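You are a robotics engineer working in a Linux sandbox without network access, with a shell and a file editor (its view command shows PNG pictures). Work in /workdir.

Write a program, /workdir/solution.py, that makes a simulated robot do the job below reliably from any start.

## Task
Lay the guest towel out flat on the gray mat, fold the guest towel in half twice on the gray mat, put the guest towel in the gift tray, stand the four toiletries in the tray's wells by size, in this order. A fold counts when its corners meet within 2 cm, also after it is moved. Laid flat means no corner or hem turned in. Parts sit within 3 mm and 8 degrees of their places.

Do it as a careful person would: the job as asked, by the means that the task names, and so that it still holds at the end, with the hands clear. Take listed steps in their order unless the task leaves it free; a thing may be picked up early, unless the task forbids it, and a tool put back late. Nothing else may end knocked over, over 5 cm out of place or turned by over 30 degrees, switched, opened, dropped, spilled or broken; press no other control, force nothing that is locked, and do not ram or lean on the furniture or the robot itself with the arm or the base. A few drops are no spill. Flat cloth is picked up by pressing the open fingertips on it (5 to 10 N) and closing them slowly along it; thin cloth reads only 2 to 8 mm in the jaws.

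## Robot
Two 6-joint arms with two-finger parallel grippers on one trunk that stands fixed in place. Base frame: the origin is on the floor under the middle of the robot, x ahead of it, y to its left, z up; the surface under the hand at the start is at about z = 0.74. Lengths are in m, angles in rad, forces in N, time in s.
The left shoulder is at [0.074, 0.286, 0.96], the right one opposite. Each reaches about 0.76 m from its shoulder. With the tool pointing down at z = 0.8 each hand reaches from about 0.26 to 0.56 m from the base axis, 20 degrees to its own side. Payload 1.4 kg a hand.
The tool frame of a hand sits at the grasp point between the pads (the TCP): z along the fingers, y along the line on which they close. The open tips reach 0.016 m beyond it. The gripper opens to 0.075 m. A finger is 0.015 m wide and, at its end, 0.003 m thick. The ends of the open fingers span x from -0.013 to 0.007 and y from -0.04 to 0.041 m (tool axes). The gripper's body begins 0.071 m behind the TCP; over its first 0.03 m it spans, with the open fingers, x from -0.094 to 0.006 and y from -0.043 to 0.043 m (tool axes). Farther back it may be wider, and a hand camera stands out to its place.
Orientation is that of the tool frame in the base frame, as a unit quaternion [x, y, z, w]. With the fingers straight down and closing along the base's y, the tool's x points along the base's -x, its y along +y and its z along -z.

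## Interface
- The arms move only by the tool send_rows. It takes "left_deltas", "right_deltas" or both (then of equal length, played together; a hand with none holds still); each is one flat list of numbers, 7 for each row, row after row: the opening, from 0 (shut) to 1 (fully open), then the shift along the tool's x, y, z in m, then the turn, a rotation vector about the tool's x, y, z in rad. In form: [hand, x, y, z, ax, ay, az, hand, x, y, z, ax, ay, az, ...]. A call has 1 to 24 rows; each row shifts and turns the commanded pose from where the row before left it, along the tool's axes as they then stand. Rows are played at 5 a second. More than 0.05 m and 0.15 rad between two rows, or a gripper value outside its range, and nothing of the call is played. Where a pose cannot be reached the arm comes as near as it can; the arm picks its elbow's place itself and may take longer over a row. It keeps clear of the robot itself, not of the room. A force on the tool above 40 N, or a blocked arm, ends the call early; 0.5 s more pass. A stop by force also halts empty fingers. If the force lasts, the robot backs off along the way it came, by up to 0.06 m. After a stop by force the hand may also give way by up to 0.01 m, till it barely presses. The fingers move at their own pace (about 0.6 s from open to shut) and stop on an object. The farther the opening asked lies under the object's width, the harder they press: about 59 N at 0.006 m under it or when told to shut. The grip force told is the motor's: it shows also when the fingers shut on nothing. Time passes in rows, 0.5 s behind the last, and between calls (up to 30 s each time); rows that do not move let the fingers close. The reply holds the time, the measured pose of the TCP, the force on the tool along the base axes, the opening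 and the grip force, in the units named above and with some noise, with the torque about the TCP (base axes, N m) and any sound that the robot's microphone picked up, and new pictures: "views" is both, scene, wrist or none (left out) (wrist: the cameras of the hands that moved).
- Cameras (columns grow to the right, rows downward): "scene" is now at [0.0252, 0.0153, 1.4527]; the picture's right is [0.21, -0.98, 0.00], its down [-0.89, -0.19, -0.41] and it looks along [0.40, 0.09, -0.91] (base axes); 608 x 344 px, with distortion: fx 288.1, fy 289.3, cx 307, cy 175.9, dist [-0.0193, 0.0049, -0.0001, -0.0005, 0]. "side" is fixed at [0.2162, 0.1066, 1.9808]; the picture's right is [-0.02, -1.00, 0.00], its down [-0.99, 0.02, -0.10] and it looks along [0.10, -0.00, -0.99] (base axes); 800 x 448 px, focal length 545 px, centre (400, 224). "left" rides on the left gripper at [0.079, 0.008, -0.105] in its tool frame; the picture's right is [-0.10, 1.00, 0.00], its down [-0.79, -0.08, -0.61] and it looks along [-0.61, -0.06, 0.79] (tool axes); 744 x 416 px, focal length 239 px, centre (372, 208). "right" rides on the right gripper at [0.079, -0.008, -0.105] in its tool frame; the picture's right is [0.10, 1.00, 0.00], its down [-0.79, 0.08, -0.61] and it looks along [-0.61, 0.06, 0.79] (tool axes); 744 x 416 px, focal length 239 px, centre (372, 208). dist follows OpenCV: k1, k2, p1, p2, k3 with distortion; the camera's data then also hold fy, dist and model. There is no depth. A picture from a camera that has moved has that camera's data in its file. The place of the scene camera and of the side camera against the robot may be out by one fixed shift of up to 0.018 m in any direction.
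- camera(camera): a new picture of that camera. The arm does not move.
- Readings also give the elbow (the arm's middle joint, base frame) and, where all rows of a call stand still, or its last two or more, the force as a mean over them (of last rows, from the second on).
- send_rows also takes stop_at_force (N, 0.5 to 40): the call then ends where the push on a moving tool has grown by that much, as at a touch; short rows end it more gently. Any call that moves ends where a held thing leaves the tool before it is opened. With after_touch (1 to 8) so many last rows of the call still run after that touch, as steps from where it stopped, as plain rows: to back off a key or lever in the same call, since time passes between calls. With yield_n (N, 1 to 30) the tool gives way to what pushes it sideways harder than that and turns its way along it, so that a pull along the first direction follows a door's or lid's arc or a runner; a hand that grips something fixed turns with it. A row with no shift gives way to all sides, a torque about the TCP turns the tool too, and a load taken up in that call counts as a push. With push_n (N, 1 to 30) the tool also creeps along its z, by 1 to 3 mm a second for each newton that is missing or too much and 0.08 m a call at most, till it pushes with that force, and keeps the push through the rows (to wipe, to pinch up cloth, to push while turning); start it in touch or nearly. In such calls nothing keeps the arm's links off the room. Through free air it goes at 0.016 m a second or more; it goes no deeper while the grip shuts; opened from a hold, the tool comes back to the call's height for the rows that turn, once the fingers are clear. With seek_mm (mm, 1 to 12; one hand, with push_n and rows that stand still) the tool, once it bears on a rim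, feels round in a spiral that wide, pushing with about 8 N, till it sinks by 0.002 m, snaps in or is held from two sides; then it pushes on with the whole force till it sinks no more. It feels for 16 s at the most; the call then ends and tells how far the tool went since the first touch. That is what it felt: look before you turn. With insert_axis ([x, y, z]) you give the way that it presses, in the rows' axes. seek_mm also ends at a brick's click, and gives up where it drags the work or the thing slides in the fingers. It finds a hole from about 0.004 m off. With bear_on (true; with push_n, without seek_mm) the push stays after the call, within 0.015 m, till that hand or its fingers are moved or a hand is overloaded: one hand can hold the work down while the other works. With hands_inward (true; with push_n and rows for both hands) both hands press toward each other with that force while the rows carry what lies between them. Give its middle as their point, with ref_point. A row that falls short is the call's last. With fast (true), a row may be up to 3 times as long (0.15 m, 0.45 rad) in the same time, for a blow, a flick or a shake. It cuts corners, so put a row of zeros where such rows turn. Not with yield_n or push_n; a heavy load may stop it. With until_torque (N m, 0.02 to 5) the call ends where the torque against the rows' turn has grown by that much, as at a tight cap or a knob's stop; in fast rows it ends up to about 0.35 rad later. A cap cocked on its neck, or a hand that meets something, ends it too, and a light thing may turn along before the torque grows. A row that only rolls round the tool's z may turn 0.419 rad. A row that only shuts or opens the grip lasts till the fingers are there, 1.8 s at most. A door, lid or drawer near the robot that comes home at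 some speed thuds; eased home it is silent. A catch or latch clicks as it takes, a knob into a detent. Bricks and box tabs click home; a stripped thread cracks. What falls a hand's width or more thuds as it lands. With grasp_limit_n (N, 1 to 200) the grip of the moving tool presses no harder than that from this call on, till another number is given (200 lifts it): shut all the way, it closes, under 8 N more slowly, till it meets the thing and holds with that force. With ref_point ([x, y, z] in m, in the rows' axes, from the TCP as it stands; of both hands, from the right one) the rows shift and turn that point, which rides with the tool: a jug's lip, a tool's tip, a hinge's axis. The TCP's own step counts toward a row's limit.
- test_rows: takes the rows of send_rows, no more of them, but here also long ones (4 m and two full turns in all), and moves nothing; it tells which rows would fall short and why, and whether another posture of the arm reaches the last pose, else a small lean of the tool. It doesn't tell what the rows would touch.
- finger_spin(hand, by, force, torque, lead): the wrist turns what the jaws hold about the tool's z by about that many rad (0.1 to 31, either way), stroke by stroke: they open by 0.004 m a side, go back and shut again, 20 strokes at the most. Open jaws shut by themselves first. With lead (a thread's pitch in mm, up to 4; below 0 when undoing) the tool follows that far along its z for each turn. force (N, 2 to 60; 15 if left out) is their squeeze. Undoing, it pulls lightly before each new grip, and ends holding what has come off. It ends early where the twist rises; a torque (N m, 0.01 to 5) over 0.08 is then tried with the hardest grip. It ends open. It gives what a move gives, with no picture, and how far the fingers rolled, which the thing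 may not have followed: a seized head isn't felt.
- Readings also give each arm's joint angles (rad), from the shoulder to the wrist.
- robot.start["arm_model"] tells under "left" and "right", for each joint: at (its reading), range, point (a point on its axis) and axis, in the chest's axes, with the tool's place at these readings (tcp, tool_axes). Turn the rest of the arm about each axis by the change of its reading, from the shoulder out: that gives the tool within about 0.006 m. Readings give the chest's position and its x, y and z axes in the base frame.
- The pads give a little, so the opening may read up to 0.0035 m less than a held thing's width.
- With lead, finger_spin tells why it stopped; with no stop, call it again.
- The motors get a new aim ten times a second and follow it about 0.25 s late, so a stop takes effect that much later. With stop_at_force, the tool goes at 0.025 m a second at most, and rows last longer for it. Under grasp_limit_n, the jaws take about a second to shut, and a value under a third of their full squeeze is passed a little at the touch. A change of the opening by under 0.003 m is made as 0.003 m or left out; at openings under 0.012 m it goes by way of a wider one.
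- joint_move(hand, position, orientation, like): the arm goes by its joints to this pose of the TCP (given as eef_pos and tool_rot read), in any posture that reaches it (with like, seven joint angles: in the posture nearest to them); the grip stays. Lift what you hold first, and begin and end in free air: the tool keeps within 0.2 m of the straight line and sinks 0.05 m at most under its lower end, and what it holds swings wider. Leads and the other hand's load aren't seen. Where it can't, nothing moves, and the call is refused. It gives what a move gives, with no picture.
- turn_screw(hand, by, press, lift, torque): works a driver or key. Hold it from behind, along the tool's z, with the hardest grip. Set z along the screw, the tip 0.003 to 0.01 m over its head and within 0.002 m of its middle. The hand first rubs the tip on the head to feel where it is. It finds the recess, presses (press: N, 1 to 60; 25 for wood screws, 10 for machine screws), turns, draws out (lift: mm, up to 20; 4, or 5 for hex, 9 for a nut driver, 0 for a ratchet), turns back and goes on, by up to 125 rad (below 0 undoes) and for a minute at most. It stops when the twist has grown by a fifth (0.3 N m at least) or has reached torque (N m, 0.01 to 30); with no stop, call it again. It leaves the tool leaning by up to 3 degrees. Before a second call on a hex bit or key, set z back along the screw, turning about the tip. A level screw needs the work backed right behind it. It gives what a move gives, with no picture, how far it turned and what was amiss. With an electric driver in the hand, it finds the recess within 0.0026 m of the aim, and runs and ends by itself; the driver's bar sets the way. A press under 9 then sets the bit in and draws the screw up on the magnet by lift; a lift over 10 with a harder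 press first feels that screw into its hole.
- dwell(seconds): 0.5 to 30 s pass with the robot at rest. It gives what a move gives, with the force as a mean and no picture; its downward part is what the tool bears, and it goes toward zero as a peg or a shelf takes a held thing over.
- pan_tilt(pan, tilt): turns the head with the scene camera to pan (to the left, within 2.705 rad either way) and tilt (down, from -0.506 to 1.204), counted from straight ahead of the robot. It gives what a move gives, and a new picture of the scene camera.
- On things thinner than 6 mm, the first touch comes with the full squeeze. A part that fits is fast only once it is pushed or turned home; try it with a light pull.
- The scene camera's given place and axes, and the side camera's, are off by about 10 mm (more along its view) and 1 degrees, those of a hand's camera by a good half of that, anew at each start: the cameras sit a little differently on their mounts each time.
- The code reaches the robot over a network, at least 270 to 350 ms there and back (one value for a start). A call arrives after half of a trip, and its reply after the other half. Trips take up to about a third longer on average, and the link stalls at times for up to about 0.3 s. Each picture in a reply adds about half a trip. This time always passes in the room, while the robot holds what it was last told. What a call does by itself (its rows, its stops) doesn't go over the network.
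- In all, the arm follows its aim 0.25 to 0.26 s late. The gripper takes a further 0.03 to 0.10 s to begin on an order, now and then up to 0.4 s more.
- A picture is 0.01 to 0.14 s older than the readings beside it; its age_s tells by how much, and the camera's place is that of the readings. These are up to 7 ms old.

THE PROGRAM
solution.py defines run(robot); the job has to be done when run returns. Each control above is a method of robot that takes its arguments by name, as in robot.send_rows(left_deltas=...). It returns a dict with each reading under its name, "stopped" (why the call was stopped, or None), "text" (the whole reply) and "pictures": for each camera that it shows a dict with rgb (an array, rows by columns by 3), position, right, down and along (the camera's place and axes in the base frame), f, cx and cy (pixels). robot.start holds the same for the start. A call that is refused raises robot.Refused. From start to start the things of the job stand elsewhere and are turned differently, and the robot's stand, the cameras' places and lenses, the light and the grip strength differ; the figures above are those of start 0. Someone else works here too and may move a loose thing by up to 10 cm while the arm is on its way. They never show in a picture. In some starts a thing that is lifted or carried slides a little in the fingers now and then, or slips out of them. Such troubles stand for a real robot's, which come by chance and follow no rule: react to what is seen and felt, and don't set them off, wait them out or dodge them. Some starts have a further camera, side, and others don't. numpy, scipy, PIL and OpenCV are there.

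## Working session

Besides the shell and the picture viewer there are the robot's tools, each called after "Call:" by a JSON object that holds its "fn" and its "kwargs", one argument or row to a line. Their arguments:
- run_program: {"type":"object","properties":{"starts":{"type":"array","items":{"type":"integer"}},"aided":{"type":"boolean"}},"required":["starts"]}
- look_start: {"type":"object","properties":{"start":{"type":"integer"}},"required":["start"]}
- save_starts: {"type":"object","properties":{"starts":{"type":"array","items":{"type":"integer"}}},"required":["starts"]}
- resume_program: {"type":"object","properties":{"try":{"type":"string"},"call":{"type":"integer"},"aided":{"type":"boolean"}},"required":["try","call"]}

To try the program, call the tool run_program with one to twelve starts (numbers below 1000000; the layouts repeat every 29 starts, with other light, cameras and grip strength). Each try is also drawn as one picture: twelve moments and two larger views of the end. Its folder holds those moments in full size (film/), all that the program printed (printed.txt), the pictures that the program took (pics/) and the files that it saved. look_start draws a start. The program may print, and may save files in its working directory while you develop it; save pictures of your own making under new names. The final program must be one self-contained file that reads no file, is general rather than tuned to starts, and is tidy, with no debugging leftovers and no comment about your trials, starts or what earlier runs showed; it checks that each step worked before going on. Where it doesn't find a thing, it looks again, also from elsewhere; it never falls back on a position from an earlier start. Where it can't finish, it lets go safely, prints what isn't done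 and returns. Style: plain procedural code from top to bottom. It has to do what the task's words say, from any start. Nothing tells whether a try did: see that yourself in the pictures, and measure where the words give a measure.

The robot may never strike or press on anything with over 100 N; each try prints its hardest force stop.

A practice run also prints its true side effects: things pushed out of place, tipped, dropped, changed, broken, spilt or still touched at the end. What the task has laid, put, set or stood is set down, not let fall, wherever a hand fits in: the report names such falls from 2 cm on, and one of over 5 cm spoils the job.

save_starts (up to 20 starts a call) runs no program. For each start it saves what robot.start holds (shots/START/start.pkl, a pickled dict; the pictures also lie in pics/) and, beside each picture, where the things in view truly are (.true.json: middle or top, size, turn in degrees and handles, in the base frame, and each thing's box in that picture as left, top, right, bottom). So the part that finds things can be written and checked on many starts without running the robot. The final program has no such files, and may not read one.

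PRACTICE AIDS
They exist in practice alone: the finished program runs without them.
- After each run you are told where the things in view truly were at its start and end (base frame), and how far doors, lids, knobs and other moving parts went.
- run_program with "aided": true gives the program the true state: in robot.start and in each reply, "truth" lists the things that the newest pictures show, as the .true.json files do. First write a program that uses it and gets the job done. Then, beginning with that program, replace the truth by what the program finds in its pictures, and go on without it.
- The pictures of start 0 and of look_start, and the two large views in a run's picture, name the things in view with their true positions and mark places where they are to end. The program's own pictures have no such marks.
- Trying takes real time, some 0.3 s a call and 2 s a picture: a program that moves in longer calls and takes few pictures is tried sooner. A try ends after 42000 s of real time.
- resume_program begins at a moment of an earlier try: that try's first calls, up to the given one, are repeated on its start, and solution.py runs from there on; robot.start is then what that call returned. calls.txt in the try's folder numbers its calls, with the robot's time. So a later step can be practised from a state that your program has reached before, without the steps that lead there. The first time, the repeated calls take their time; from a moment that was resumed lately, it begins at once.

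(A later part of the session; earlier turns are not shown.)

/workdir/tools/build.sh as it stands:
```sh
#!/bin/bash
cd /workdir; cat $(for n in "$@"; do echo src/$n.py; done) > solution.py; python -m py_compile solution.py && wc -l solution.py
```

```bash
cd /workdir && ls && wc -l src/*.py && cat build.sh && cat src/a_base.py src/b_move.py
```

```text
__pycache__
pics
runs
shots
solution.py
src
start0
tmp
tools
   138 src/a_base.py
   116 src/b_move.py
   229 src/c_see.py
   148 src/d_survey.py
    72 src/dev.py
    87 src/e_tray.py
   136 src/f_hand.py
   120 src/g_towel.py
   298 src/h_cloth.py
   133 src/i_fold.py
   139 src/j_things.py
   339 src/k_wells.py
   107 src/x2.py
    63 src/x3.py
    69 src/x4.py
    21 src/x5.py
    33 src/x6.py
    37 src/x7.py
    13 src/x8.py
    25 src/x9.py
    25 src/xp.py
  2348 totalcat: build.sh: No such file or directory
```

```bash
cd /workdir && cat src/f_hand.py src/g_towel.py
```

```text
# ---------------------------------------------------------------- room for the hands

PLATE_EDGE, PLATE_TOP, PLATE_HALF = 0.16, 0.875, 0.45
SAFE, ROLL = 0.875, 1.95
EASES = np.stack(np.meshgrid([0, 0.12, -0.12, 0.25, -0.25, 0.45, -0.45, 0.7, -0.7], np.arange(-18, 19) * 0.08,
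                             np.arange(-18, 19) * 0.08), -1).reshape(-1, 3)


def grip_axes(angles):
    """Tool axes from yaw, cant (the fingers lean along their closing line) and tilt (they lean toward the yaw)."""
    return Rotation.from_euler("ZXY", np.asarray(angles, float) * [1, 1, -1] + [0, 0, np.pi]).as_matrix()


def grip_angles(R):
    yaw, cant, rest = Rotation.from_matrix(R).as_euler("ZXY")
    return np.array([yaw, cant, wrap(np.pi - rest)])


def box_points(low, high, count):
    grid = np.stack(np.meshgrid(*[np.linspace(a, b, n) for a, b, n in zip(low, high, count)], indexing="ij"), -1)
    return grid[((grid == low) | (grid == high)).any(-1)]


def hand_points(hand, jaw):
    """Points on the fingers, the gripper's body, the camera and the wrist, in the tool frame."""
    along = np.linspace(0.15, 1, 6)[:, None, None]
    base = box_points([-0.06, 0, -0.06], [0.013, 0.024, -0.06], (4, 2, 1))
    tip = np.column_stack([np.interp(base[:, 0], [-0.06, 0.013], [-0.007, 0.007]), base[:, 1] / 8, np.full(len(base), TIP)])
    finger = (tip + along * (base - tip)).reshape(-1, 3) + [0, jaw / 2, 0]
    camera = box_points([-0.012] * 3, [0.012] * 3, (2, 2, 2)) @ turn([0, 0.66, 0])
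    camera = np.vstack([camera, np.outer([0.3, 0.6], [-0.09, 0, 0.02])]) + [0.088, 0.009 * SIDE[hand], -0.116]
    ring = at(ray(np.arange(8) * np.pi / 4) * 0.04, 0.0) + WRIST * [1, 1, 0]
    return np.vstack([finger, finger * [1, -1, 1], box_points([-0.1, -0.058, -0.105], [0.012, 0.058, -0.062], (5, 5, 2)),
                      camera, ring - UP * 0.13, ring - UP * 0.17, ring - UP * 0.21])


def clearance(points, without=()):
    """How far points are from the table, the robot's plate and all that stands on the table."""
    x, z = points[..., 0], points[..., 2]
    gap = np.minimum(z - MAT_TOP, np.maximum(x - PLATE_EDGE, np.maximum(z - PLATE_TOP, np.abs(points[..., 1]) - PLATE_HALF)))
    for name, (pose, half, rounding, top) in state["solids"].items():
        low = z < top + 0.02
        if name not in without and low.any():
            beside = box_distance(in_frame(points[low], pose), half) - rounding
            gap[low] = np.minimum(gap[low], np.maximum(beside, z[low] - top))
    return gap


def shortfall(hand, tips, axes, jaw=0.0, without=()):
    """By how much fingertip poses miss the arm's reach or the room that the hand needs; zero where they don't."""
    places = tips - axes[..., 2] * TIP
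    lack = np.maximum(1 - reach_margin(hand, places, axes) / 0.09, 0)
    tried = np.argsort(lack, kind="stable")[:np.clip((lack == 0).sum(), 12, 300)]
    points = hand_points(hand, jaw)
    room = clearance(places[tried, None] + points @ axes[tried].transpose(0, 2, 1), without)
    lack += 20
    lack[tried] += np.maximum(np.minimum(0.007, (TIP - points[:, 2]) * 0.1) - room, 0).max(-1) / 0.005 - 20
    return np.where(lack < 1e-9, 0.0, lack)


def cheapest(options, cost, lack_of):
    """The cheapest option that lacks nothing, and its cost; failing that, the nearest one, at a cost above 10."""
    best = None, np.inf
    for part in filter(len, np.split(np.argsort(cost), [1, 40, 300, 1200, 4000])):
        lack = lack_of(options[part])
        price = np.where(lack > 0, 10 + lack + 0.1 * cost[part], cost[part])
        if price.min() < best[1]:
            best = options[part[price.argmin()]], price.min()
        if best[1] < 10:
            break
    return best


def eased(hand, tip, wish, jaw=0.0, without=()):
    """The angles nearest to the wished ones that reach and room allow at a fingertip place, and their cost."""
    yaw = bearing(hand, tip) + np.clip(wrap(wish[0] - bearing(hand, tip)), -ROLL, ROLL)
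    options = np.array([yaw, wish[1], wish[2]]) + EASES
    cost = length(EASES * [1.2, 0.45, 1]) + 5 * (np.abs(options[:, 1]) > 1.45)
    return cheapest(options, cost, lambda angles: shortfall(hand, tip, grip_axes(angles), jaw, without))


def tip_step(tip, R, jaw=None, rows=1):
    return step(np.asarray(tip) - R[:, 2] * TIP, R, jaw, rows)


def air_step(hand, tip, wish, jaw=None, rows=1):
    angles = eased(hand, tip, wish, state["jaw"][hand] if jaw is None else jaw)[0]
    return tip_step(tip, grip_axes(angles), jaw, rows)


def aimed_tip(hand):
    p, R = state["aim"][hand]
    return p + R[:, 2] * TIP


def unwound(hand, tip, angles):
    """The angles with the yaw as the wrist has to turn to it."""
    return np.array([bearing(hand, tip) + wrap(angles[0] - bearing(hand, tip)), angles[1], angles[2]])


def aimed_angles(hand):
    return unwound(hand, aimed_tip(hand), grip_angles(state["aim"][hand][1]))


def sweep(hand, start, end, count):
    """Evenly spaced places from one to another that keep round the arm's own base."""
    run = np.linspace(0, 1, count + 1)
    turned, out = (a + (b - a) * run for a, b in zip(*[(bearing(hand, p), length(p[:2] - arm_base(hand))) for p in (start, end)]))
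    return at(arm_base(hand) + ray(turned) * out[:, None], start[2] + (end[2] - start[2]) * run)


def way(hand, tip, wish, jaw=None):
    """A path over everything on the table to a fingertip place."""
    start, first, last = aimed_tip(hand), aimed_angles(hand), unwound(hand, tip, wish)
    near = length(tip[:2] - start[:2]) < 0.04 and abs(last[0] - first[0]) < 0.3
    places = sweep(hand, *(at(p, max(p[2], 0 if near else SAFE)) for p in (start, tip)), 4)
    path = [air_step(hand, place, first + (last - first) * k / 4, jaw if k == 4 else None) for k, place in enumerate(places)]
    return path + [air_step(hand, tip, wish, jaw)]


def travel(goals, jaw=None, views=None):
    """Take hands to their goals (fingertip place and wished angles) by way of a safe height."""
    rest = [step(rows=3 if views else 1)]
    there = move({h: way(h, np.asarray(tip, float), wish, jaw) + rest for h, (tip, wish) in goals.items()}, 0.09, views)
    for hand in goals:
        (p, R), (sent_p, sent_R) = reading(hand), state["sent"][hand]
        if length(p - sent_p) > 0.014 or length(turn_vector(R @ sent_R.T)) > 0.05:
            state["sent"][hand], state["aim"][hand] = (p, R), measured(hand)
    return there


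def park(hands):
    away = [h for h in hands if length(state["aim"][h][0] - PARK[h][0]) > 0.03]
    return not away or travel({h: (PARK[h][0] - UP * TIP, grip_angles(PARK[h][1])) for h in away}, JAW)

# ---------------------------------------------------------------- seeing the towel

LONG, SHORT, CLOTH_TOP = 0.376, 0.258, 0.745


def cloth(view):
    glare = (view["rgb"][..., 2] > 245) * (view["yellow"] < -0.04)
    return ramp(np.maximum(-view["yellow"], 2.6 * view["red"] * glare), 0.12, 0.22) * (view["red"] > -0.05) * ~view["hidden"]


def outline(view, centre, size, cell, z=CLOTH_TOP):
    """The rim of the largest patch of cloth around a place, anticlockwise, and which of its points are really seen."""
    grid = plan_grid(cell, centre - size, centre + size)
    pixels = project(view, at(grid, z))
    mask = grown(grown(sample(cloth(view), pixels) > 0.5, 1), -1)
    rims = cv2.findContours(mask.astype(np.uint8), cv2.RETR_EXTERNAL, cv2.CHAIN_APPROX_NONE)[0]
    rim = max(rims, key=cv2.contourArea)[:, 0, ::-1] if rims else []
    if len(rim) * cell < 0.08:
        return None, None
    blind = sample(view["hidden"], pixels, 1.0) > 0
    blind[[0, -1]] = blind[:, [0, -1]] = True
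    points, shown = grid[rim[:, 0], rim[:, 1]], ~grown(blind, 3)[rim[:, 0], rim[:, 1]]
    run = np.append(0, np.cumsum(length(np.roll(points, -1, 0) - points)))
    even = np.searchsorted(run, np.arange(0, run[-1], 0.002)) % len(points)
    points, shown = points[even], shown[even]
    return (points, shown) if area(points) > 0 else (points[::-1], shown[::-1])


def area(rim):
    return 0.5 * (left_of(rim) * np.roll(rim, -1, 0)).sum()


def tips(rim, shown):
    """The rim's pointed places: where, their angle, and which way the rim runs on from them and back."""
    span = min(16, len(rim) // 5)
    ahead, behind = unit(np.roll(rim, -span, 0) - rim), unit(np.roll(rim, span, 0) - rim)
    angle = np.arctan2((left_of(ahead) * behind).sum(1), (ahead * behind).sum(1)) % (2 * np.pi)
    sharpest = (angle == ndimage.minimum_filter1d(angle, span, mode="wrap")) & (angle < 2.3) & shown
    found = []
    for k in np.nonzero(sharpest)[0]:
        around = np.roll(rim, span + 2 - k, 0)[:2 * span + 5]
        on, back = unit(around[-3:].mean(0) - around[span + 5:span + 8].mean(0)), unit(around[:3].mean(0) - around[span - 3:span].mean(0))
        nose = around[span - 3:span + 8]
        found.append(dict(at=nose[np.argmin(nose @ (on + back))], angle=angle[k], index=k, on=on, back=back))
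    return found


def towel_outline(z=CLOTH_TOP):
    return outline(look("scene"), state["mat"][:2], 0.6, 0.002, z)


def drift(view, rim, spot, size, z=CLOTH_TOP):
    """How far a hand camera sees the cloth around a spot shifted from this rim; None where they don't match."""
    near, shown = outline(view, spot, size + 0.03, 0.0015, z)
    near = [] if near is None else near[shown & (length(near - spot) < size)]
    if len(near) < 15:
        return None
    tree, shift = cKDTree(np.vstack([rim, (rim + np.roll(rim, 1, 0)) / 2])), np.zeros(2)
    for cell, blur in ((0.003, 0.005), (0.0005, 0.003)):
        shifts = shift + plan_grid(cell, [-6 * cell] * 2, [6.5 * cell] * 2).reshape(-1, 2)
        match = np.exp(-0.5 * (tree.query(near - shifts[:, None])[0] / blur) ** 2).mean(1)
        shift = shifts[np.argmax(match - (length(shifts) / 0.05) ** 2)]
    return shift if match.max() > 0.35 else None


def bow(rim, a, b):
    """How far the rim strays from the straight line between two of its points."""
    first, last = (np.argmin(length(rim - p)) for p in (a, b))
    between = np.roll(rim, -first, 0)[:(last - first) % len(rim) + 1]
    return np.abs((between - a) @ left_of(unit(b - a))).max()


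def corners_of(rim):
    """Where the sides of a four-sided rim meet: near left, near right, far right, far left."""
    angle = wrap(np.radians(cv2.minAreaRect(rim.astype(np.float32))[2]), np.pi / 2)
    corners = []
    for k in np.argmax(rim @ ray(angle + np.pi * np.array([0.75, 1.25, 1.75, 0.25])).T, 0):
        around = np.roll(rim, -k, 0)
        sides = [cv2.fitLine(part.astype(np.float32), cv2.DIST_L2, 0, 1e-4, 1e-4)[:, 0] for part in (around[7:35], around[-34:-6])]
        normals = np.array([left_of(side[:2]) for side in sides])
        square = abs(np.linalg.det(normals)) > 0.7
        corners.append(np.linalg.solve(normals, [n @ side[2:] for n, side in zip(normals, sides)]) if square else rim[k])
    return np.array(corners, float)


def unevenness(rim, shown, size):
    """How far the rim is from a rectangle of this size (ahead, sideways); 1 is the limit."""
    corners = corners_of(rim)
    after = np.roll(corners, -1, 0)
    sides = length(after - corners) - np.tile(size[::-1] - 0.007, 2)
    diagonals = length(corners[:2] - corners[2:]) - length(size - 0.007)
    cut = cKDTree(rim).query(corners)[0]
    bows = [bow(rim, a, b) for a, b in zip(corners, after)]
    return np.array([np.abs(sides).max() / 0.015, np.abs(diagonals).max() / 0.018, cut.max() / 0.0088, max(bows) / 0.016, 2.0 * (~shown).any()])


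def near_hem(rim, found):
    """The two corners of a clean long hem that faces the robot, left one first, or None."""
    pairs = []
    for a in found:
        for b in found:
            hem = b["at"] - a["at"]
            if LONG - 0.04 < length(hem) < LONG + 0.02 and unit(hem)[1] < -0.7:
                blunt = max(abs(a["angle"] - 1.57), abs(b["angle"] - 1.57))
                pairs.append((abs(length(hem) - LONG) / 0.04 + bow(rim, a["at"], b["at"]) / 0.04 + blunt / 0.8, a, b))
    score, a, b = min(pairs, key=lambda pair: pair[0], default=(np.inf, None, None))
    return (a, b) if score < 1.7 else None


def corner_near(view, guess, ahead, outward):
    """Where a hand camera sees the corner that points ahead and outward, near a guess; None if it doesn't."""
    rim, shown = outline(view, guess, 0.09, 0.0015)
    if rim is None or not shown.any():
        return None
    a, b = ((rim[shown] - guess) @ np.column_stack([ahead, outward])).T
    tip = np.argmax(a + 0.6 * b)
    hem = a[(np.abs(b - b[tip] + 0.025) < 0.017) & (np.abs(a - a[tip]) < 0.012)]
    side = b[(np.abs(a - a[tip] + 0.017) < 0.01) & (np.abs(b - b[tip]) < 0.01)]
    return guess + ahead * np.median(hem) + outward * np.median(side) if min(len(hem), len(side)) > 3 else None
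```

```bash
cd /workdir && cat src/h_cloth.py src/i_fold.py
```

```text
# ---------------------------------------------------------------- gripping cloth

DEPTH, INSET, LAYER = 0.026, 0.02, 0.0036
TURNS = np.stack(np.meshgrid(np.linspace(-1, 1, 9), np.arange(-18, 19) * 0.05, [0, 0.2, 0.45]), -1).reshape(-1, 3)


def clamp(edge_at, inward, side, depth=DEPTH, layers=1, play=0.3):
    """A grip on an edge: one fingertip pins the cloth, on this side of the yaw, and the other scoops the edge up."""
    rise = LAYER * layers
    return dict(spot=edge_at + inward * depth, inward=inward, side=side, depth=depth, layers=layers, rise=rise, floor=MAT_TOP,
                yaw=heading(inward) - side * np.pi / 2, tilt=0.0, play=play, kind="clamp", jaw=min(depth + 0.01 + 0.6 * rise, JAW))


def landing(edge_at, inward, side, depth=DEPTH, layers=1, floor=MAT_TOP, play=0.3):
    """A grip as it sets its edge down: only the pinning fingertip touches."""
    return {**clamp(edge_at, inward, side, depth, layers, play), "floor": floor, "kind": "landing"}


def nip(spot, inward, side, jaw, layers, floor=MAT_TOP):
    """A grip from above: both fingertips draw the cloth up into a ridge."""
    return {**clamp(spot, inward, side, 0.0, layers, 0.1), "floor": floor, "kind": "nip", "jaw": jaw}


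def clamp_pose(grip, jaw, yaw, tilt, lean):
    """The fingertips' middle and the hand's angles when a grip has closed to this opening."""
    jaw *= grip["kind"] != "nip"
    cant = {"landing": -0.12, "nip": 0.0, "clamp": np.arcsin(grip["rise"] / max(jaw, 0.008 + 1.1 * grip["rise"]))}[grip["kind"]] - lean
    place = grip["spot"] - grip["side"] * left_of(ray(yaw)) * jaw * np.cos(cant)[..., None] / 2
    height = grip["floor"] + grip["rise"] - jaw * np.sin(cant) / 2 + 0.005 * np.abs(np.sin(tilt))
    return at(place, height), np.stack([yaw, grip["side"] * cant, tilt], -1)


def clamp_step(grip, jaw, shift, rows=1):
    tip, angles = clamp_pose(grip, max(jaw, 0.004 + grip["rise"]), *grip["turn"])
    return tip_step(tip + shift, grip_axes(angles), jaw, rows)


def fit_turn(hand, grip):
    """Choose the yaw, tilt and lean that reach and room allow for a grip; returns their cost."""
    def lack_of(turns):
        lack = 0.0
        for jaw in (grip["jaw"], 0.004 + grip["rise"]):
            tip, angles = clamp_pose(grip, jaw, *turns.T)
            axes = grip_axes(angles)
            pressed = tip - axes[..., 2] * TIP - UP * 0.006
            lack = lack + shortfall(hand, tip, axes, jaw) + np.maximum(0.5 - reach_margin(hand, pressed, axes) / 0.09, 0)
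        return lack
    changes = TURNS[(TURNS[:, 2] == 0) | (grip["kind"] == "landing")] * [grip["play"], 1, 1] - [0, grip["tilt"], 0]
    options = changes + [grip["yaw"], grip["tilt"], 0]
    grip["turn"], cost = cheapest(options, length(changes * [2, 1, 0.8]), lack_of)
    return cost


def holding(hand):
    return state["jaw"][hand] == 0 and grip_width(hand) > 0.0018


def press(hand, force, jaw=None):
    """Let the fingertips sink till they bear on what is under them, and open or close them along it."""
    down = {"insert_axis": (-state["aim"][hand][1][2]).tolist()} if abs(aimed_angles(hand)[2]) > 0.15 else {}
    move({hand: [step(jaw=jaw, rows=9)]}, push_n=force, views=DEV_VIEWS if jaw is not None else None, **down)


def take(hand, grip, rim):
    """Grip the cloth where it lies as the rim tells, with a second try; returns whether the hand holds it."""
    fit_turn(hand, grip)
    for _ in range(2):
        tip, angles = clamp_pose(grip, grip["jaw"], *grip["turn"])
        if not travel({hand: (tip + UP * 0.06, angles)}, JAW, "wrist"):
            return False
        shift = drift(seen(hand), rim, grip["spot"], 0.22 if grip["kind"] == "nip" else 0.06 + 0.015 * grip["layers"], MAT_TOP + 0.004 * grip["layers"])
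        log("drift", hand, shift, grip["turn"], grip["spot"])
        if shift is None:
            return False
        over = clamp_step(grip, grip["jaw"], at(shift, 0.007 + 0.002 * grip["layers"]), 3)
        if not move({hand: [over]}):
            return False
        settle({hand: over[:2]}, 0.002, 2)
        press(hand, 8.0 if grip["kind"] == "nip" else 6.5)
        log("down", hand, fingertip(hand) - tip - at(shift, 0.0), grip_angles(measured(hand)[1]), state["reply"][hand + "_ft_force"])
        if grip["kind"] == "nip":
            press(hand, 8.0, 0.0)
        else:
            sunk = aimed_tip(hand) - tip + at(-0.008 * ray(angles[0]) * np.sin(angles[2]), 0.001 - 0.002 * ramp(length(tip[:2] - arm_base(hand)), 0.22, 0.32))
            move({hand: [clamp_step(grip, jaw, sunk) for jaw in np.arange(grip["jaw"], 0.0085 + grip["rise"], -0.004)]})
            move({hand: [clamp_step(grip, 0.0, sunk + UP * 0.0003 * k) for k in range(4)]}, views=DEV_VIEWS)
        log("closed", hand, fingertip(hand) - clamp_pose(grip, 0.004 + grip["rise"], *grip["turn"])[0] - at(shift, 0.0), grip_width(hand), state["reply"][hand + "_ft_force"])
        if holding(hand):
            grip["spot"] = grip["spot"] + shift
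            return True
    return False


def carry(tracks, speed=0.035, views=None):
    """Lead gripping hands along their tracks (fingertip place and wished angles); returns whether they still hold."""
    moved = move({h: [air_step(h, tip, wish) for tip, wish in track] for h, track in tracks.items()}, speed, views)
    return moved and all(holding(h) for h in tracks)


def hover(grip, back, height, cant):
    """A track's stop over a grip's place, so far toward the cloth's body, with the fingers leaning that way."""
    yaw, tilt, lean = grip["turn"]
    return at(grip["spot"] + grip["inward"] * back, grip["floor"] + height), (yaw, grip["side"] * (cant - 1.5 * lean), tilt)


def laying(grip, hang, drag):
    """The track that brushes hanging cloth down, so that it lies flat behind its edge when that has come to a grip's place."""
    stops = [(hang + drag + 0.01, hang + 0.04, 0.15), (hang + drag - 0.025, hang, 0.25),
             (hang + drag - 0.08, hang - 0.045, 0.3), (0.025, 0.028 + grip["rise"], 0.3)]
    return [hover(grip, *stop) for stop in stops]


def steady_tilt(hand, grip, track_of):
    """Give a grip the tilt that also serves the track that goes with it; returns what the two cost."""
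    fit_turn(hand, grip)
    grip["tilt"] = grip["turn"][1]
    for tip, (yaw, cant, _) in track_of(grip):
        grip["tilt"] = eased(hand, tip, (yaw, cant, grip["tilt"]), 0.008)[0][2]
    cost = fit_turn(hand, grip)
    return cost + 0.5 * abs(grip["turn"][1]) + max(eased(hand, tip, wish, 0.008)[1] for tip, wish in track_of(grip))


def set_down(grips):
    """Pin the held edges at these places, let them unroll, and lift the hands off."""
    over = {h: clamp_step(grip, 0.0, UP * 0.012, 2) for h, grip in grips.items()}
    move({h: [leg] for h, leg in over.items()})
    settle({h: leg[:2] for h, leg in over.items()})
    if state.get("fine"): move({h: [step()] for h in over}, views=DEV_VIEWS)
    tw("over")
    paths = {}
    for hand, grip in grips.items():
        log("set", hand, measured(hand)[0] - over[hand][0], grip["spot"], grip["turn"])
        off = state["aim"][hand][0] - over[hand][0] - UP * 0.002
        paths[hand] = [clamp_step(grip, 0.0, off, 3)]
        paths[hand] += [clamp_step(grip, jaw, off) for jaw in np.linspace(0.008 + grip["rise"], grip["jaw"], 8)]
        paths[hand] += [clamp_step(grip, grip["jaw"], off + UP * z, 2) for z in (0.0, 0.025, 0.07)]
    if DEV_VIEWS and state.get("fine"):
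        move({h: path[:1] for h, path in paths.items()}, views=DEV_VIEWS); tw("pinned")
        if grip["kind"] == "nip":
            press(hand, 6.5); press(hand, 6.5, grip["jaw"]); tw("opened")
        else:
            move({h: path[1:10] for h, path in paths.items()}, views=DEV_VIEWS); tw("opened")
        paths = {h: path[10:] for h, path in paths.items()}
    move(paths, views=DEV_VIEWS if state.get("fine") else None)


def let_go():
    """Lower whatever cloth the hands hold onto the mat, and open them."""
    for hand in HANDS:
        tip, angles = aimed_tip(hand), aimed_angles(hand)
        if holding(hand) and tip[2] > 0.8:
            low = at(from_frame([0.08, SIDE[hand] * 0.13], state["place"]), 0.77)
            carry({hand: [(at(low, tip[2]), angles), (low, angles * [1, 0, 0])]})
    for hand in HANDS:
        if state["jaw"][hand] == 0:
            move({hand: [air_step(hand, aimed_tip(hand) + UP * z, aimed_angles(hand), 0.04, 3) for z in (0.0, 0.06)]})


# ---------------------------------------------------------------- laying the towel flat

def hem_clamp(place, hand):
    return clamp(from_frame([0.0, SIDE[hand] * (LONG / 2 - INSET)], place), ray(place[2]), -1)


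def work_place():
    """Where the flat towel lies best for both hands: the middle of its near hem, and the heading across it."""
    mat, options = state["mat"], []
    near = max(0.014 - MAT[0], 0.255 - mat[0])
    for v in np.arange(-0.15, MAT[1] - LONG / 2 - 0.02, 0.01):
        place = np.append(from_frame([near, v], mat), mat[2])
        rim = from_frame(box_points([0, -LONG / 2, 0], [SHORT, LONG / 2, 0], (9, 9, 1))[:, :2], place)
        room = min(box_distance(in_frame(rim, pose), half).min() - rounding for pose, half, rounding, _ in state["solids"].values())
        if room > 0.025 and len(options) < 8:
            far = mirrored(hem_clamp(place, "right"), from_frame([SHORT / 2 + 0.022, INSET + 0.01 - LONG / 2], place), 1)
            cost = fit_turn("right", hem_clamp(place, "right")) + fit_turn("right", far)
            cost += fit_turn("left", clamp(from_frame([0.09, -LONG / 2], place), left_of(ray(mat[2])), 1, 0.035, 2, 0.15))
            options.append((cost - 8 * min(room, 0.045) + 2 * v, place))
    log("place", [(round(float(c), 2), round(float(p[1]), 3)) for c, p in options])
    return min(options, key=lambda option: option[0])[1] if options else None


def corner_clamp(tip, onward, side, inset=INSET):
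    """A grip on the hem that runs on from a tip, or on the one that runs back from it."""
    along = tip["on"] if onward else tip["back"]
    return {**clamp(tip["at"] + along * inset, left_of(along) * (1 if onward else -1), side, play=0.45), "inset": inset}


def free_corner(rim, shown):
    """A grip for the left hand on what looks most like a free corner."""
    options = []
    for tip in tips(rim, shown):
        for side in (1, -1):
            grip = corner_clamp(tip, False, side)
            looks = 0.8 * abs(tip["angle"] - 1.57) - 8 * length(tip["at"] - rim.mean(0)) + 3 * tip["at"][0]
            options.append((looks + 0.3 * fit_turn("left", grip) + 0.3 * (side > 0), grip))
    cost, grip = min(options, key=lambda option: option[0], default=(np.inf, None))
    return grip if cost < 1.5 else None


def swing(grip, middle, low):
    """Open the heap by the held corner, which ends within the right hand's reach.

    Low, the corner peels the heap open over its far side; otherwise the towel is hung up and trailed out."""
    place = state["place"]
    for u in (0.1, 0.075, 0.05, 0.025):
        anchor = np.append(from_frame([u, 0.005 - LONG / 2], place), place[2] + 0.2)
        if fit_turn("right", clamp(from_frame([0.0, INSET], anchor), ray(place[2]), -1)) < 0.75:
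            break
    end = landing(from_frame([INSET, 0.0], anchor), left_of(ray(anchor[2])), -grip["side"], play=0.9)
    log("anchor", anchor, fit_turn("left", end), end["turn"])
    start, first = aimed_tip("left")[:2], aimed_angles("left") * [1, 0, 0]
    last = unwound("left", end["spot"], [end["turn"][0], 0, 0])
    if low:
        out, over = middle[0] + 0.09, min(anchor[1], middle[1] - 0.3)
        stops = [((start + [out, start[1] - 0.03]) / 2, 0.075, 0.2), ([out, start[1] - 0.04], 0.1, 0.4),
                 ([out - 0.01, (start[1] + over) / 2 - 0.03], 0.1, 0.6), ([out - 0.04, over], 0.1, 0.8),
                 (from_frame([0.07, 0.01], anchor), 0.07, 1.0)]
    else:
        top = from_frame([0.12, LONG / 2 + 0.06], place)
        stops = [(middle, 0.2, 0.2), ((middle + top) / 2, 0.33, 0.6), (top, 0.35, 1.0)]
        stops += [(top + (end["spot"] - top) * run, z, 1.0) for run, z in ((0.05, 0.33), (0.2, 0.28), (0.5, 0.17), (0.8, 0.07))]
    track = [(at(xy, CLOTH_TOP + z), first + (last - first) * turned) for xy, z, turned in [(start, 0.035, 0.0)] + stops]
    if not carry({"left": track + [hover(end, 0.01, 0.025, 0.2)]}, 0.03):
        return False
    set_down({"left": end})
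    return True


def hem_pairs(rim, shown):
    """Pairs of the rim's tips, in the rim's order, each with a doubt that they end a long hem."""
    found, pairs = tips(rim, shown), []

    def run(a, b):
        return (b["index"] - a["index"]) % len(rim) * 0.002

    def short_hem(a, b):
        square = max(a["angle"], b["angle"]) < 1.95
        return square and 0.2 < length(b["at"] - a["at"]) < SHORT + 0.01 and 0.225 < run(a, b) < SHORT + 0.028 and bow(rim, a["at"], b["at"]) < 0.03
    for a in found:
        for b in found:
            chord = b["at"] - a["at"]
            if 0.14 < length(chord) < LONG + 0.07 and run(a, b) < 0.5 and not short_hem(a, b):
                beside = any(short_hem(c, a) or short_hem(b, c) for c in found)
                doubt = 4 * sum(max(tip["angle"] - 1.85, 0) for tip in (a, b)) - 0.7 * beside
                doubt += (6 if beside else 20) * max(0.3 - run(a, b), 0) + 12 * max(run(a, b) - 0.41, 0) + 15 * max(length(chord) - LONG, 0)
                doubt += 4 * (1 - max(a["on"] @ unit(chord), -b["back"] @ unit(chord)))
                doubt += sum(2 * max(2 - c["angle"], 0) for c in found if 0 < run(a, c) < run(a, b))
                pairs.append((doubt, a, b))
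    return sorted(pairs, key=lambda pair: pair[0])


def long_hem(rim, shown, far_doubt):
    """Grips for both hands on what looks like the corners of a long hem, or None."""
    pairs = [(doubt + far_doubt * (b["at"][1] > a["at"][1]), a, b) for doubt, a, b in hem_pairs(rim, shown)]
    for doubt, a, b in sorted(pairs, key=lambda pair: pair[0])[:4]:
        near = b["at"][1] < a["at"][1]
        clean = bow(rim, a["at"], b["at"]) < 0.025 and length(a["at"] - b["at"]) > LONG - 0.04
        grips = {}
        for hand, tip in (("right", b if near else a), ("left", a if near else b)):
            inset = V["wide"] if clean and (tip["angle"] < 1.62 or hand == "right") else INSET
            grips[hand] = corner_clamp(tip, tip is a, -1 if near else 1, inset)
        cost = sum(fit_turn(h, grip) for h, grip in grips.items())
        true = [length(state["T"][:, :2] - tip["at"]) for tip in (a, b)]
        log("pair", "".join("ABCD"[d.argmin()] if d.min() < 0.02 else "-" for d in true), round(doubt, 2), round(cost, 2), length(a["at"] - b["at"]), [g["inset"] for g in grips.values()], a["angle"], b["angle"])
        if doubt < 1.5 and cost < 10 and length(grips["left"]["spot"] - grips["right"]["spot"]) > 0.16:
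            return grips
    return None


def spread(held):
    """With a long hem in both hands: hang the towel, and lay it down toward the robot."""
    place, hang, lifts = state["place"], SHORT - DEPTH, {}
    sideways = {h: SIDE[h] * (LONG / 2 - grip["inset"] - 0.001) for h, grip in held.items()}
    for hand, grip in held.items():
        start, first = aimed_tip(hand), aimed_angles(hand) * [1, 0, 1]
        top, wish = from_frame([0.1, sideways[hand] - SIDE[hand] * 0.004], place), np.array([place[2] + np.pi / 2, 0, first[2]])
        lifts[hand] = [(at(start[:2] + (top - start[:2]) * run - grip["inward"] * back, MAT_TOP + z), first + (wish - first) * run)
                       for run, back, z in ((0.0, 0.01, 0.025), (0.4, 0.035, 0.07), (0.8, 0.02, 0.18), (1, 0.0, 0.29))]
    if not carry(lifts, 0.035, DEV_SCENE):
        return False
    tw("hung1")
    lacking = sideways["left"] - sideways["right"] - length(fingertip("left") - fingertip("right"))
    sideways["left"] -= lacking * (lacking > 0.016)
    grips = {h: landing(from_frame([0.0, sideways[h]], place), ray(place[2]), -1) for h in HANDS}
    for drag in (0.05, 0.035, 0.02, 0.005):
        costs = [steady_tilt(h, grip, lambda grip: laying(grip, hang, drag)) for h, grip in grips.items()]
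        if max(costs) < 10:
            break
    log("spread", lacking, drag, costs, [g["turn"] for g in grips.values()])
    tracks = {h: laying(grip, hang, drag) for h, grip in grips.items()}
    if not carry({h: [((aimed_tip(h) + top) / 2, wish), (top, wish)] for h, ((top, wish), *_) in tracks.items()}, 0.035):
        return False
    move({h: [step(rows=3)] for h in HANDS})
    if not carry(tracks, 0.028):
        return False
    set_down(grips)
    return True


# ---------------------------------------------------------------- folding

def arc(grip, crease, radius, height):
    """The track that turns a gripped edge over a crease that lies so far inward of the grip."""
    return [hover(grip, crease + radius * run, height * z, cant)
            for run, z, cant in ((-0.6, 0.7, V["cant"] * 0.7), (0.0, 1.0, 0.0), (0.5, 0.8, -V["cant"] * 0.7))]


def mirrored(grip, edge_at, below):
    """The grip as it sets its edge down at a place, turned over, on so many layers."""
    return {**landing(edge_at, -grip["inward"], -grip["side"], grip["depth"], grip["layers"], MAT_TOP + LAYER * below), "tilt": grip["tilt"]}


def first_fold(rim):
    """Lift the near hem, which draws the far one within reach, and lay it on that."""
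    near_left, near_right, far_right, far_left = corners_of(rim)
    along = unit(near_left - near_right)
    ahead, grips = -left_of(along), {}

    def track_of(grip):
        return [hover(grip, *stop) for stop in ((0.0, 0.03, 0.3), (-0.035, 0.14, 0.2), (-0.02, 0.1, 0.0), (0.015, 0.075, -0.3))]
    for hand, corner in (("right", near_right), ("left", near_left)):
        grips[hand] = clamp(corner - SIDE[hand] * along * INSET, ahead, -1, V["depth1"], play=0.15)
        steady_tilt(hand, grips[hand], track_of)
    if not all(take(h, grip, rim) for h, grip in grips.items()):
        return False
    tracks = {h: track_of(grip) for h, grip in grips.items()}
    corners = {h: grip["spot"] + ahead * 0.11 + SIDE[h] * along * INSET for h, grip in grips.items()}
    for back, height in ((0.016, 0.05), (0.003, 0.025)):
        if not carry({h: track + track[-1:] for h, track in tracks.items()}, 0.025, "wrist"):
            return False
        tw("hover")
        landings = {}
        for hand, grip in grips.items():
            outward = SIDE[hand] * along
            corner = corner_near(seen(hand), corners[hand], ahead, outward)
            true = state["T"][[k for k in range(4) if state["T"][k, 2] < 0.752]]
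            true = true[length(true[:, :2] - corners[hand]).argmin(), :2] if len(true) else corners[hand]
            log("far", hand, corners[hand], corner, true)
            corners[hand] = true - 0.003 * (ahead + outward) if corner is None or length(corner - true) > 0.012 else corner
            landings[hand] = mirrored(grip, corners[hand] - outward * (INSET - 0.003) + along * V["glide"] - ahead * (0.05 - grip["depth"]), 1)
            log("landing", fit_turn(hand, landings[hand]))
        tracks = {h: [hover(end, back, height, 0.3)] for h, end in landings.items()}
    if not carry(tracks, 0.025):
        return False
    set_down(landings)
    return True


def second_fold(rim):
    """Lay the strip's right end on its left one."""
    near_left, near_right, far_right, far_left = corners_of(rim)
    along = unit(far_left - far_right)
    grip = clamp(far_right + unit(near_right - far_right) * V["from2"], along, 1, V["depth2"], 2, play=0.15)
    crease = length(far_left - far_right) / 2 - grip["depth"]

    def track_of(grip):
        return [hover(grip, 0.012, 0.035, V["cant"] * 0.8), *arc(grip, crease, crease - 0.02, V["high2"])]
    log("fold2", steady_tilt("left", grip, track_of))
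    end = mirrored(grip, far_left + unit(near_left - far_left) * V["from2"] - along * V["short2"], 2)
    fit_turn("left", end)
    if not take("left", grip, rim):
        return False
    for k, stop in enumerate(track_of(grip)):
        if not carry({"left": [stop]}, 0.025, DEV_BOTH if k == 2 else None):
            return False
        if k == 2: tw("arc")
    if not carry({"left": [hover(end, 0.005, 0.045, 0.3)]}, 0.025, DEV_BOTH):
        return False
    tw("hover2")
    set_down({"left": end})
    return True


def middle_fold(rim):
    """Lift the strip by its middle, so that both halves hang together, and lay them down."""
    corners = corners_of(rim)
    near_left, near_right, far_right, far_left = corners
    along = unit(far_left + near_left - far_right - near_right)
    grip = nip((far_left + far_right) / 2 + left_of(along) * V["from2"], along, 1, 0.06, 2)
    if not take("left", grip, rim):
        return False
    hang = LONG / 2 - 0.028
    end = landing(grip["spot"] - along * 0.11 + left_of(along) * 0.02, along, 1, 0.035, 4)
    log("fold2", steady_tilt("left", end, lambda grip: laying(grip, hang, 0.04)))
    if not carry({"left": [hover(grip, 0.0, z, 0.0) for z in (0.1, 0.21, 0.21)]}, 0.03, DEV_BOTH):
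        return False
    tw("lifted2")
    track = laying(end, hang, 0.04)
    if not carry({"left": track[:1] * 4}, 0.03) or not carry({"left": track}, 0.022):
        return False
    set_down({"left": end})
    return True


def move_to_tray(rim, how, tray=True):
    """Take all four layers by their open end, and lay the towel into the tray."""
    corners = corners_of(rim)
    near_left, near_right, far_right, far_left = corners
    inward = unit(far_right + near_right - far_left - near_left)
    edge_at = far_left + unit(near_left - far_left) * V["from3"]
    grip = nip(edge_at + inward * 0.05, inward, -1, JAW, 4) if how == "nip" else clamp(edge_at, inward, -1, 0.058, 4, play=0.15)
    if how == "crease":
        inward = -inward
        grip = clamp((far_right + near_right) / 2, inward, 1, 0.055, 4, play=0.15)
    side = grip["side"]
    to_middle = in_frame(corners.mean(0), np.append(grip["spot"], heading(inward)))
    hang, options = LONG / 2 - 0.06, []
    for lie in state["tray"][2] + np.array([0.5, -0.5]) * np.pi if tray else [heading(inward)]:
        middle = from_frame([(STRIP - TRAY_HALF[0] + WALL) / 2, 0.0], state["tray"]) if tray else corners.mean(0)
        spot, floor = from_frame(-to_middle + [0.005, 0], np.append(middle, lie)), FLOOR if tray else MAT_TOP
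        end = nip(spot, ray(lie), side, JAW, 4, floor) if how == "nip" else landing(spot - ray(lie) * grip["depth"], ray(lie), side, grip["depth"], 4, floor, 0.1)
        options.append((steady_tilt("left", end, lambda grip: laying(grip, hang, 0.01)), end))
    log("into", how, [(round(c, 2), l["turn"], l["spot"]) for c, l in options])
    end = min(options, key=lambda option: option[0])[1]
    if not take("left", grip, rim):
        return False
    lean = 0.3 if how == "nip" else 0.6
    lift = [hover(grip, *stop) for stop in ((0.005, 0.04, lean), (0.04, 0.1, 0.7 * lean), (0.09, 0.16, 0.2), (0.11, 0.22, 0.0))]
    if not carry({"left": lift}, 0.03, DEV_BOTH):
        return False
    tw("lifted4")
    track = laying(end, hang, 0.01)
    start, first, (top, wish) = aimed_tip("left"), aimed_angles("left"), track[0]
    last = unwound("left", top, wish)
    if tray and not carry({"left": [(start + (at(top, 0.98) - start) * t, first + (last - first) * t) for t in (0.25, 0.5, 0.75, 1)]}, 0.04):
        return False
    if not carry({"left": track[:1] * 4}, 0.03) or not carry({"left": track}, 0.022):
        return False
    set_down({"left": end})
    return True
```

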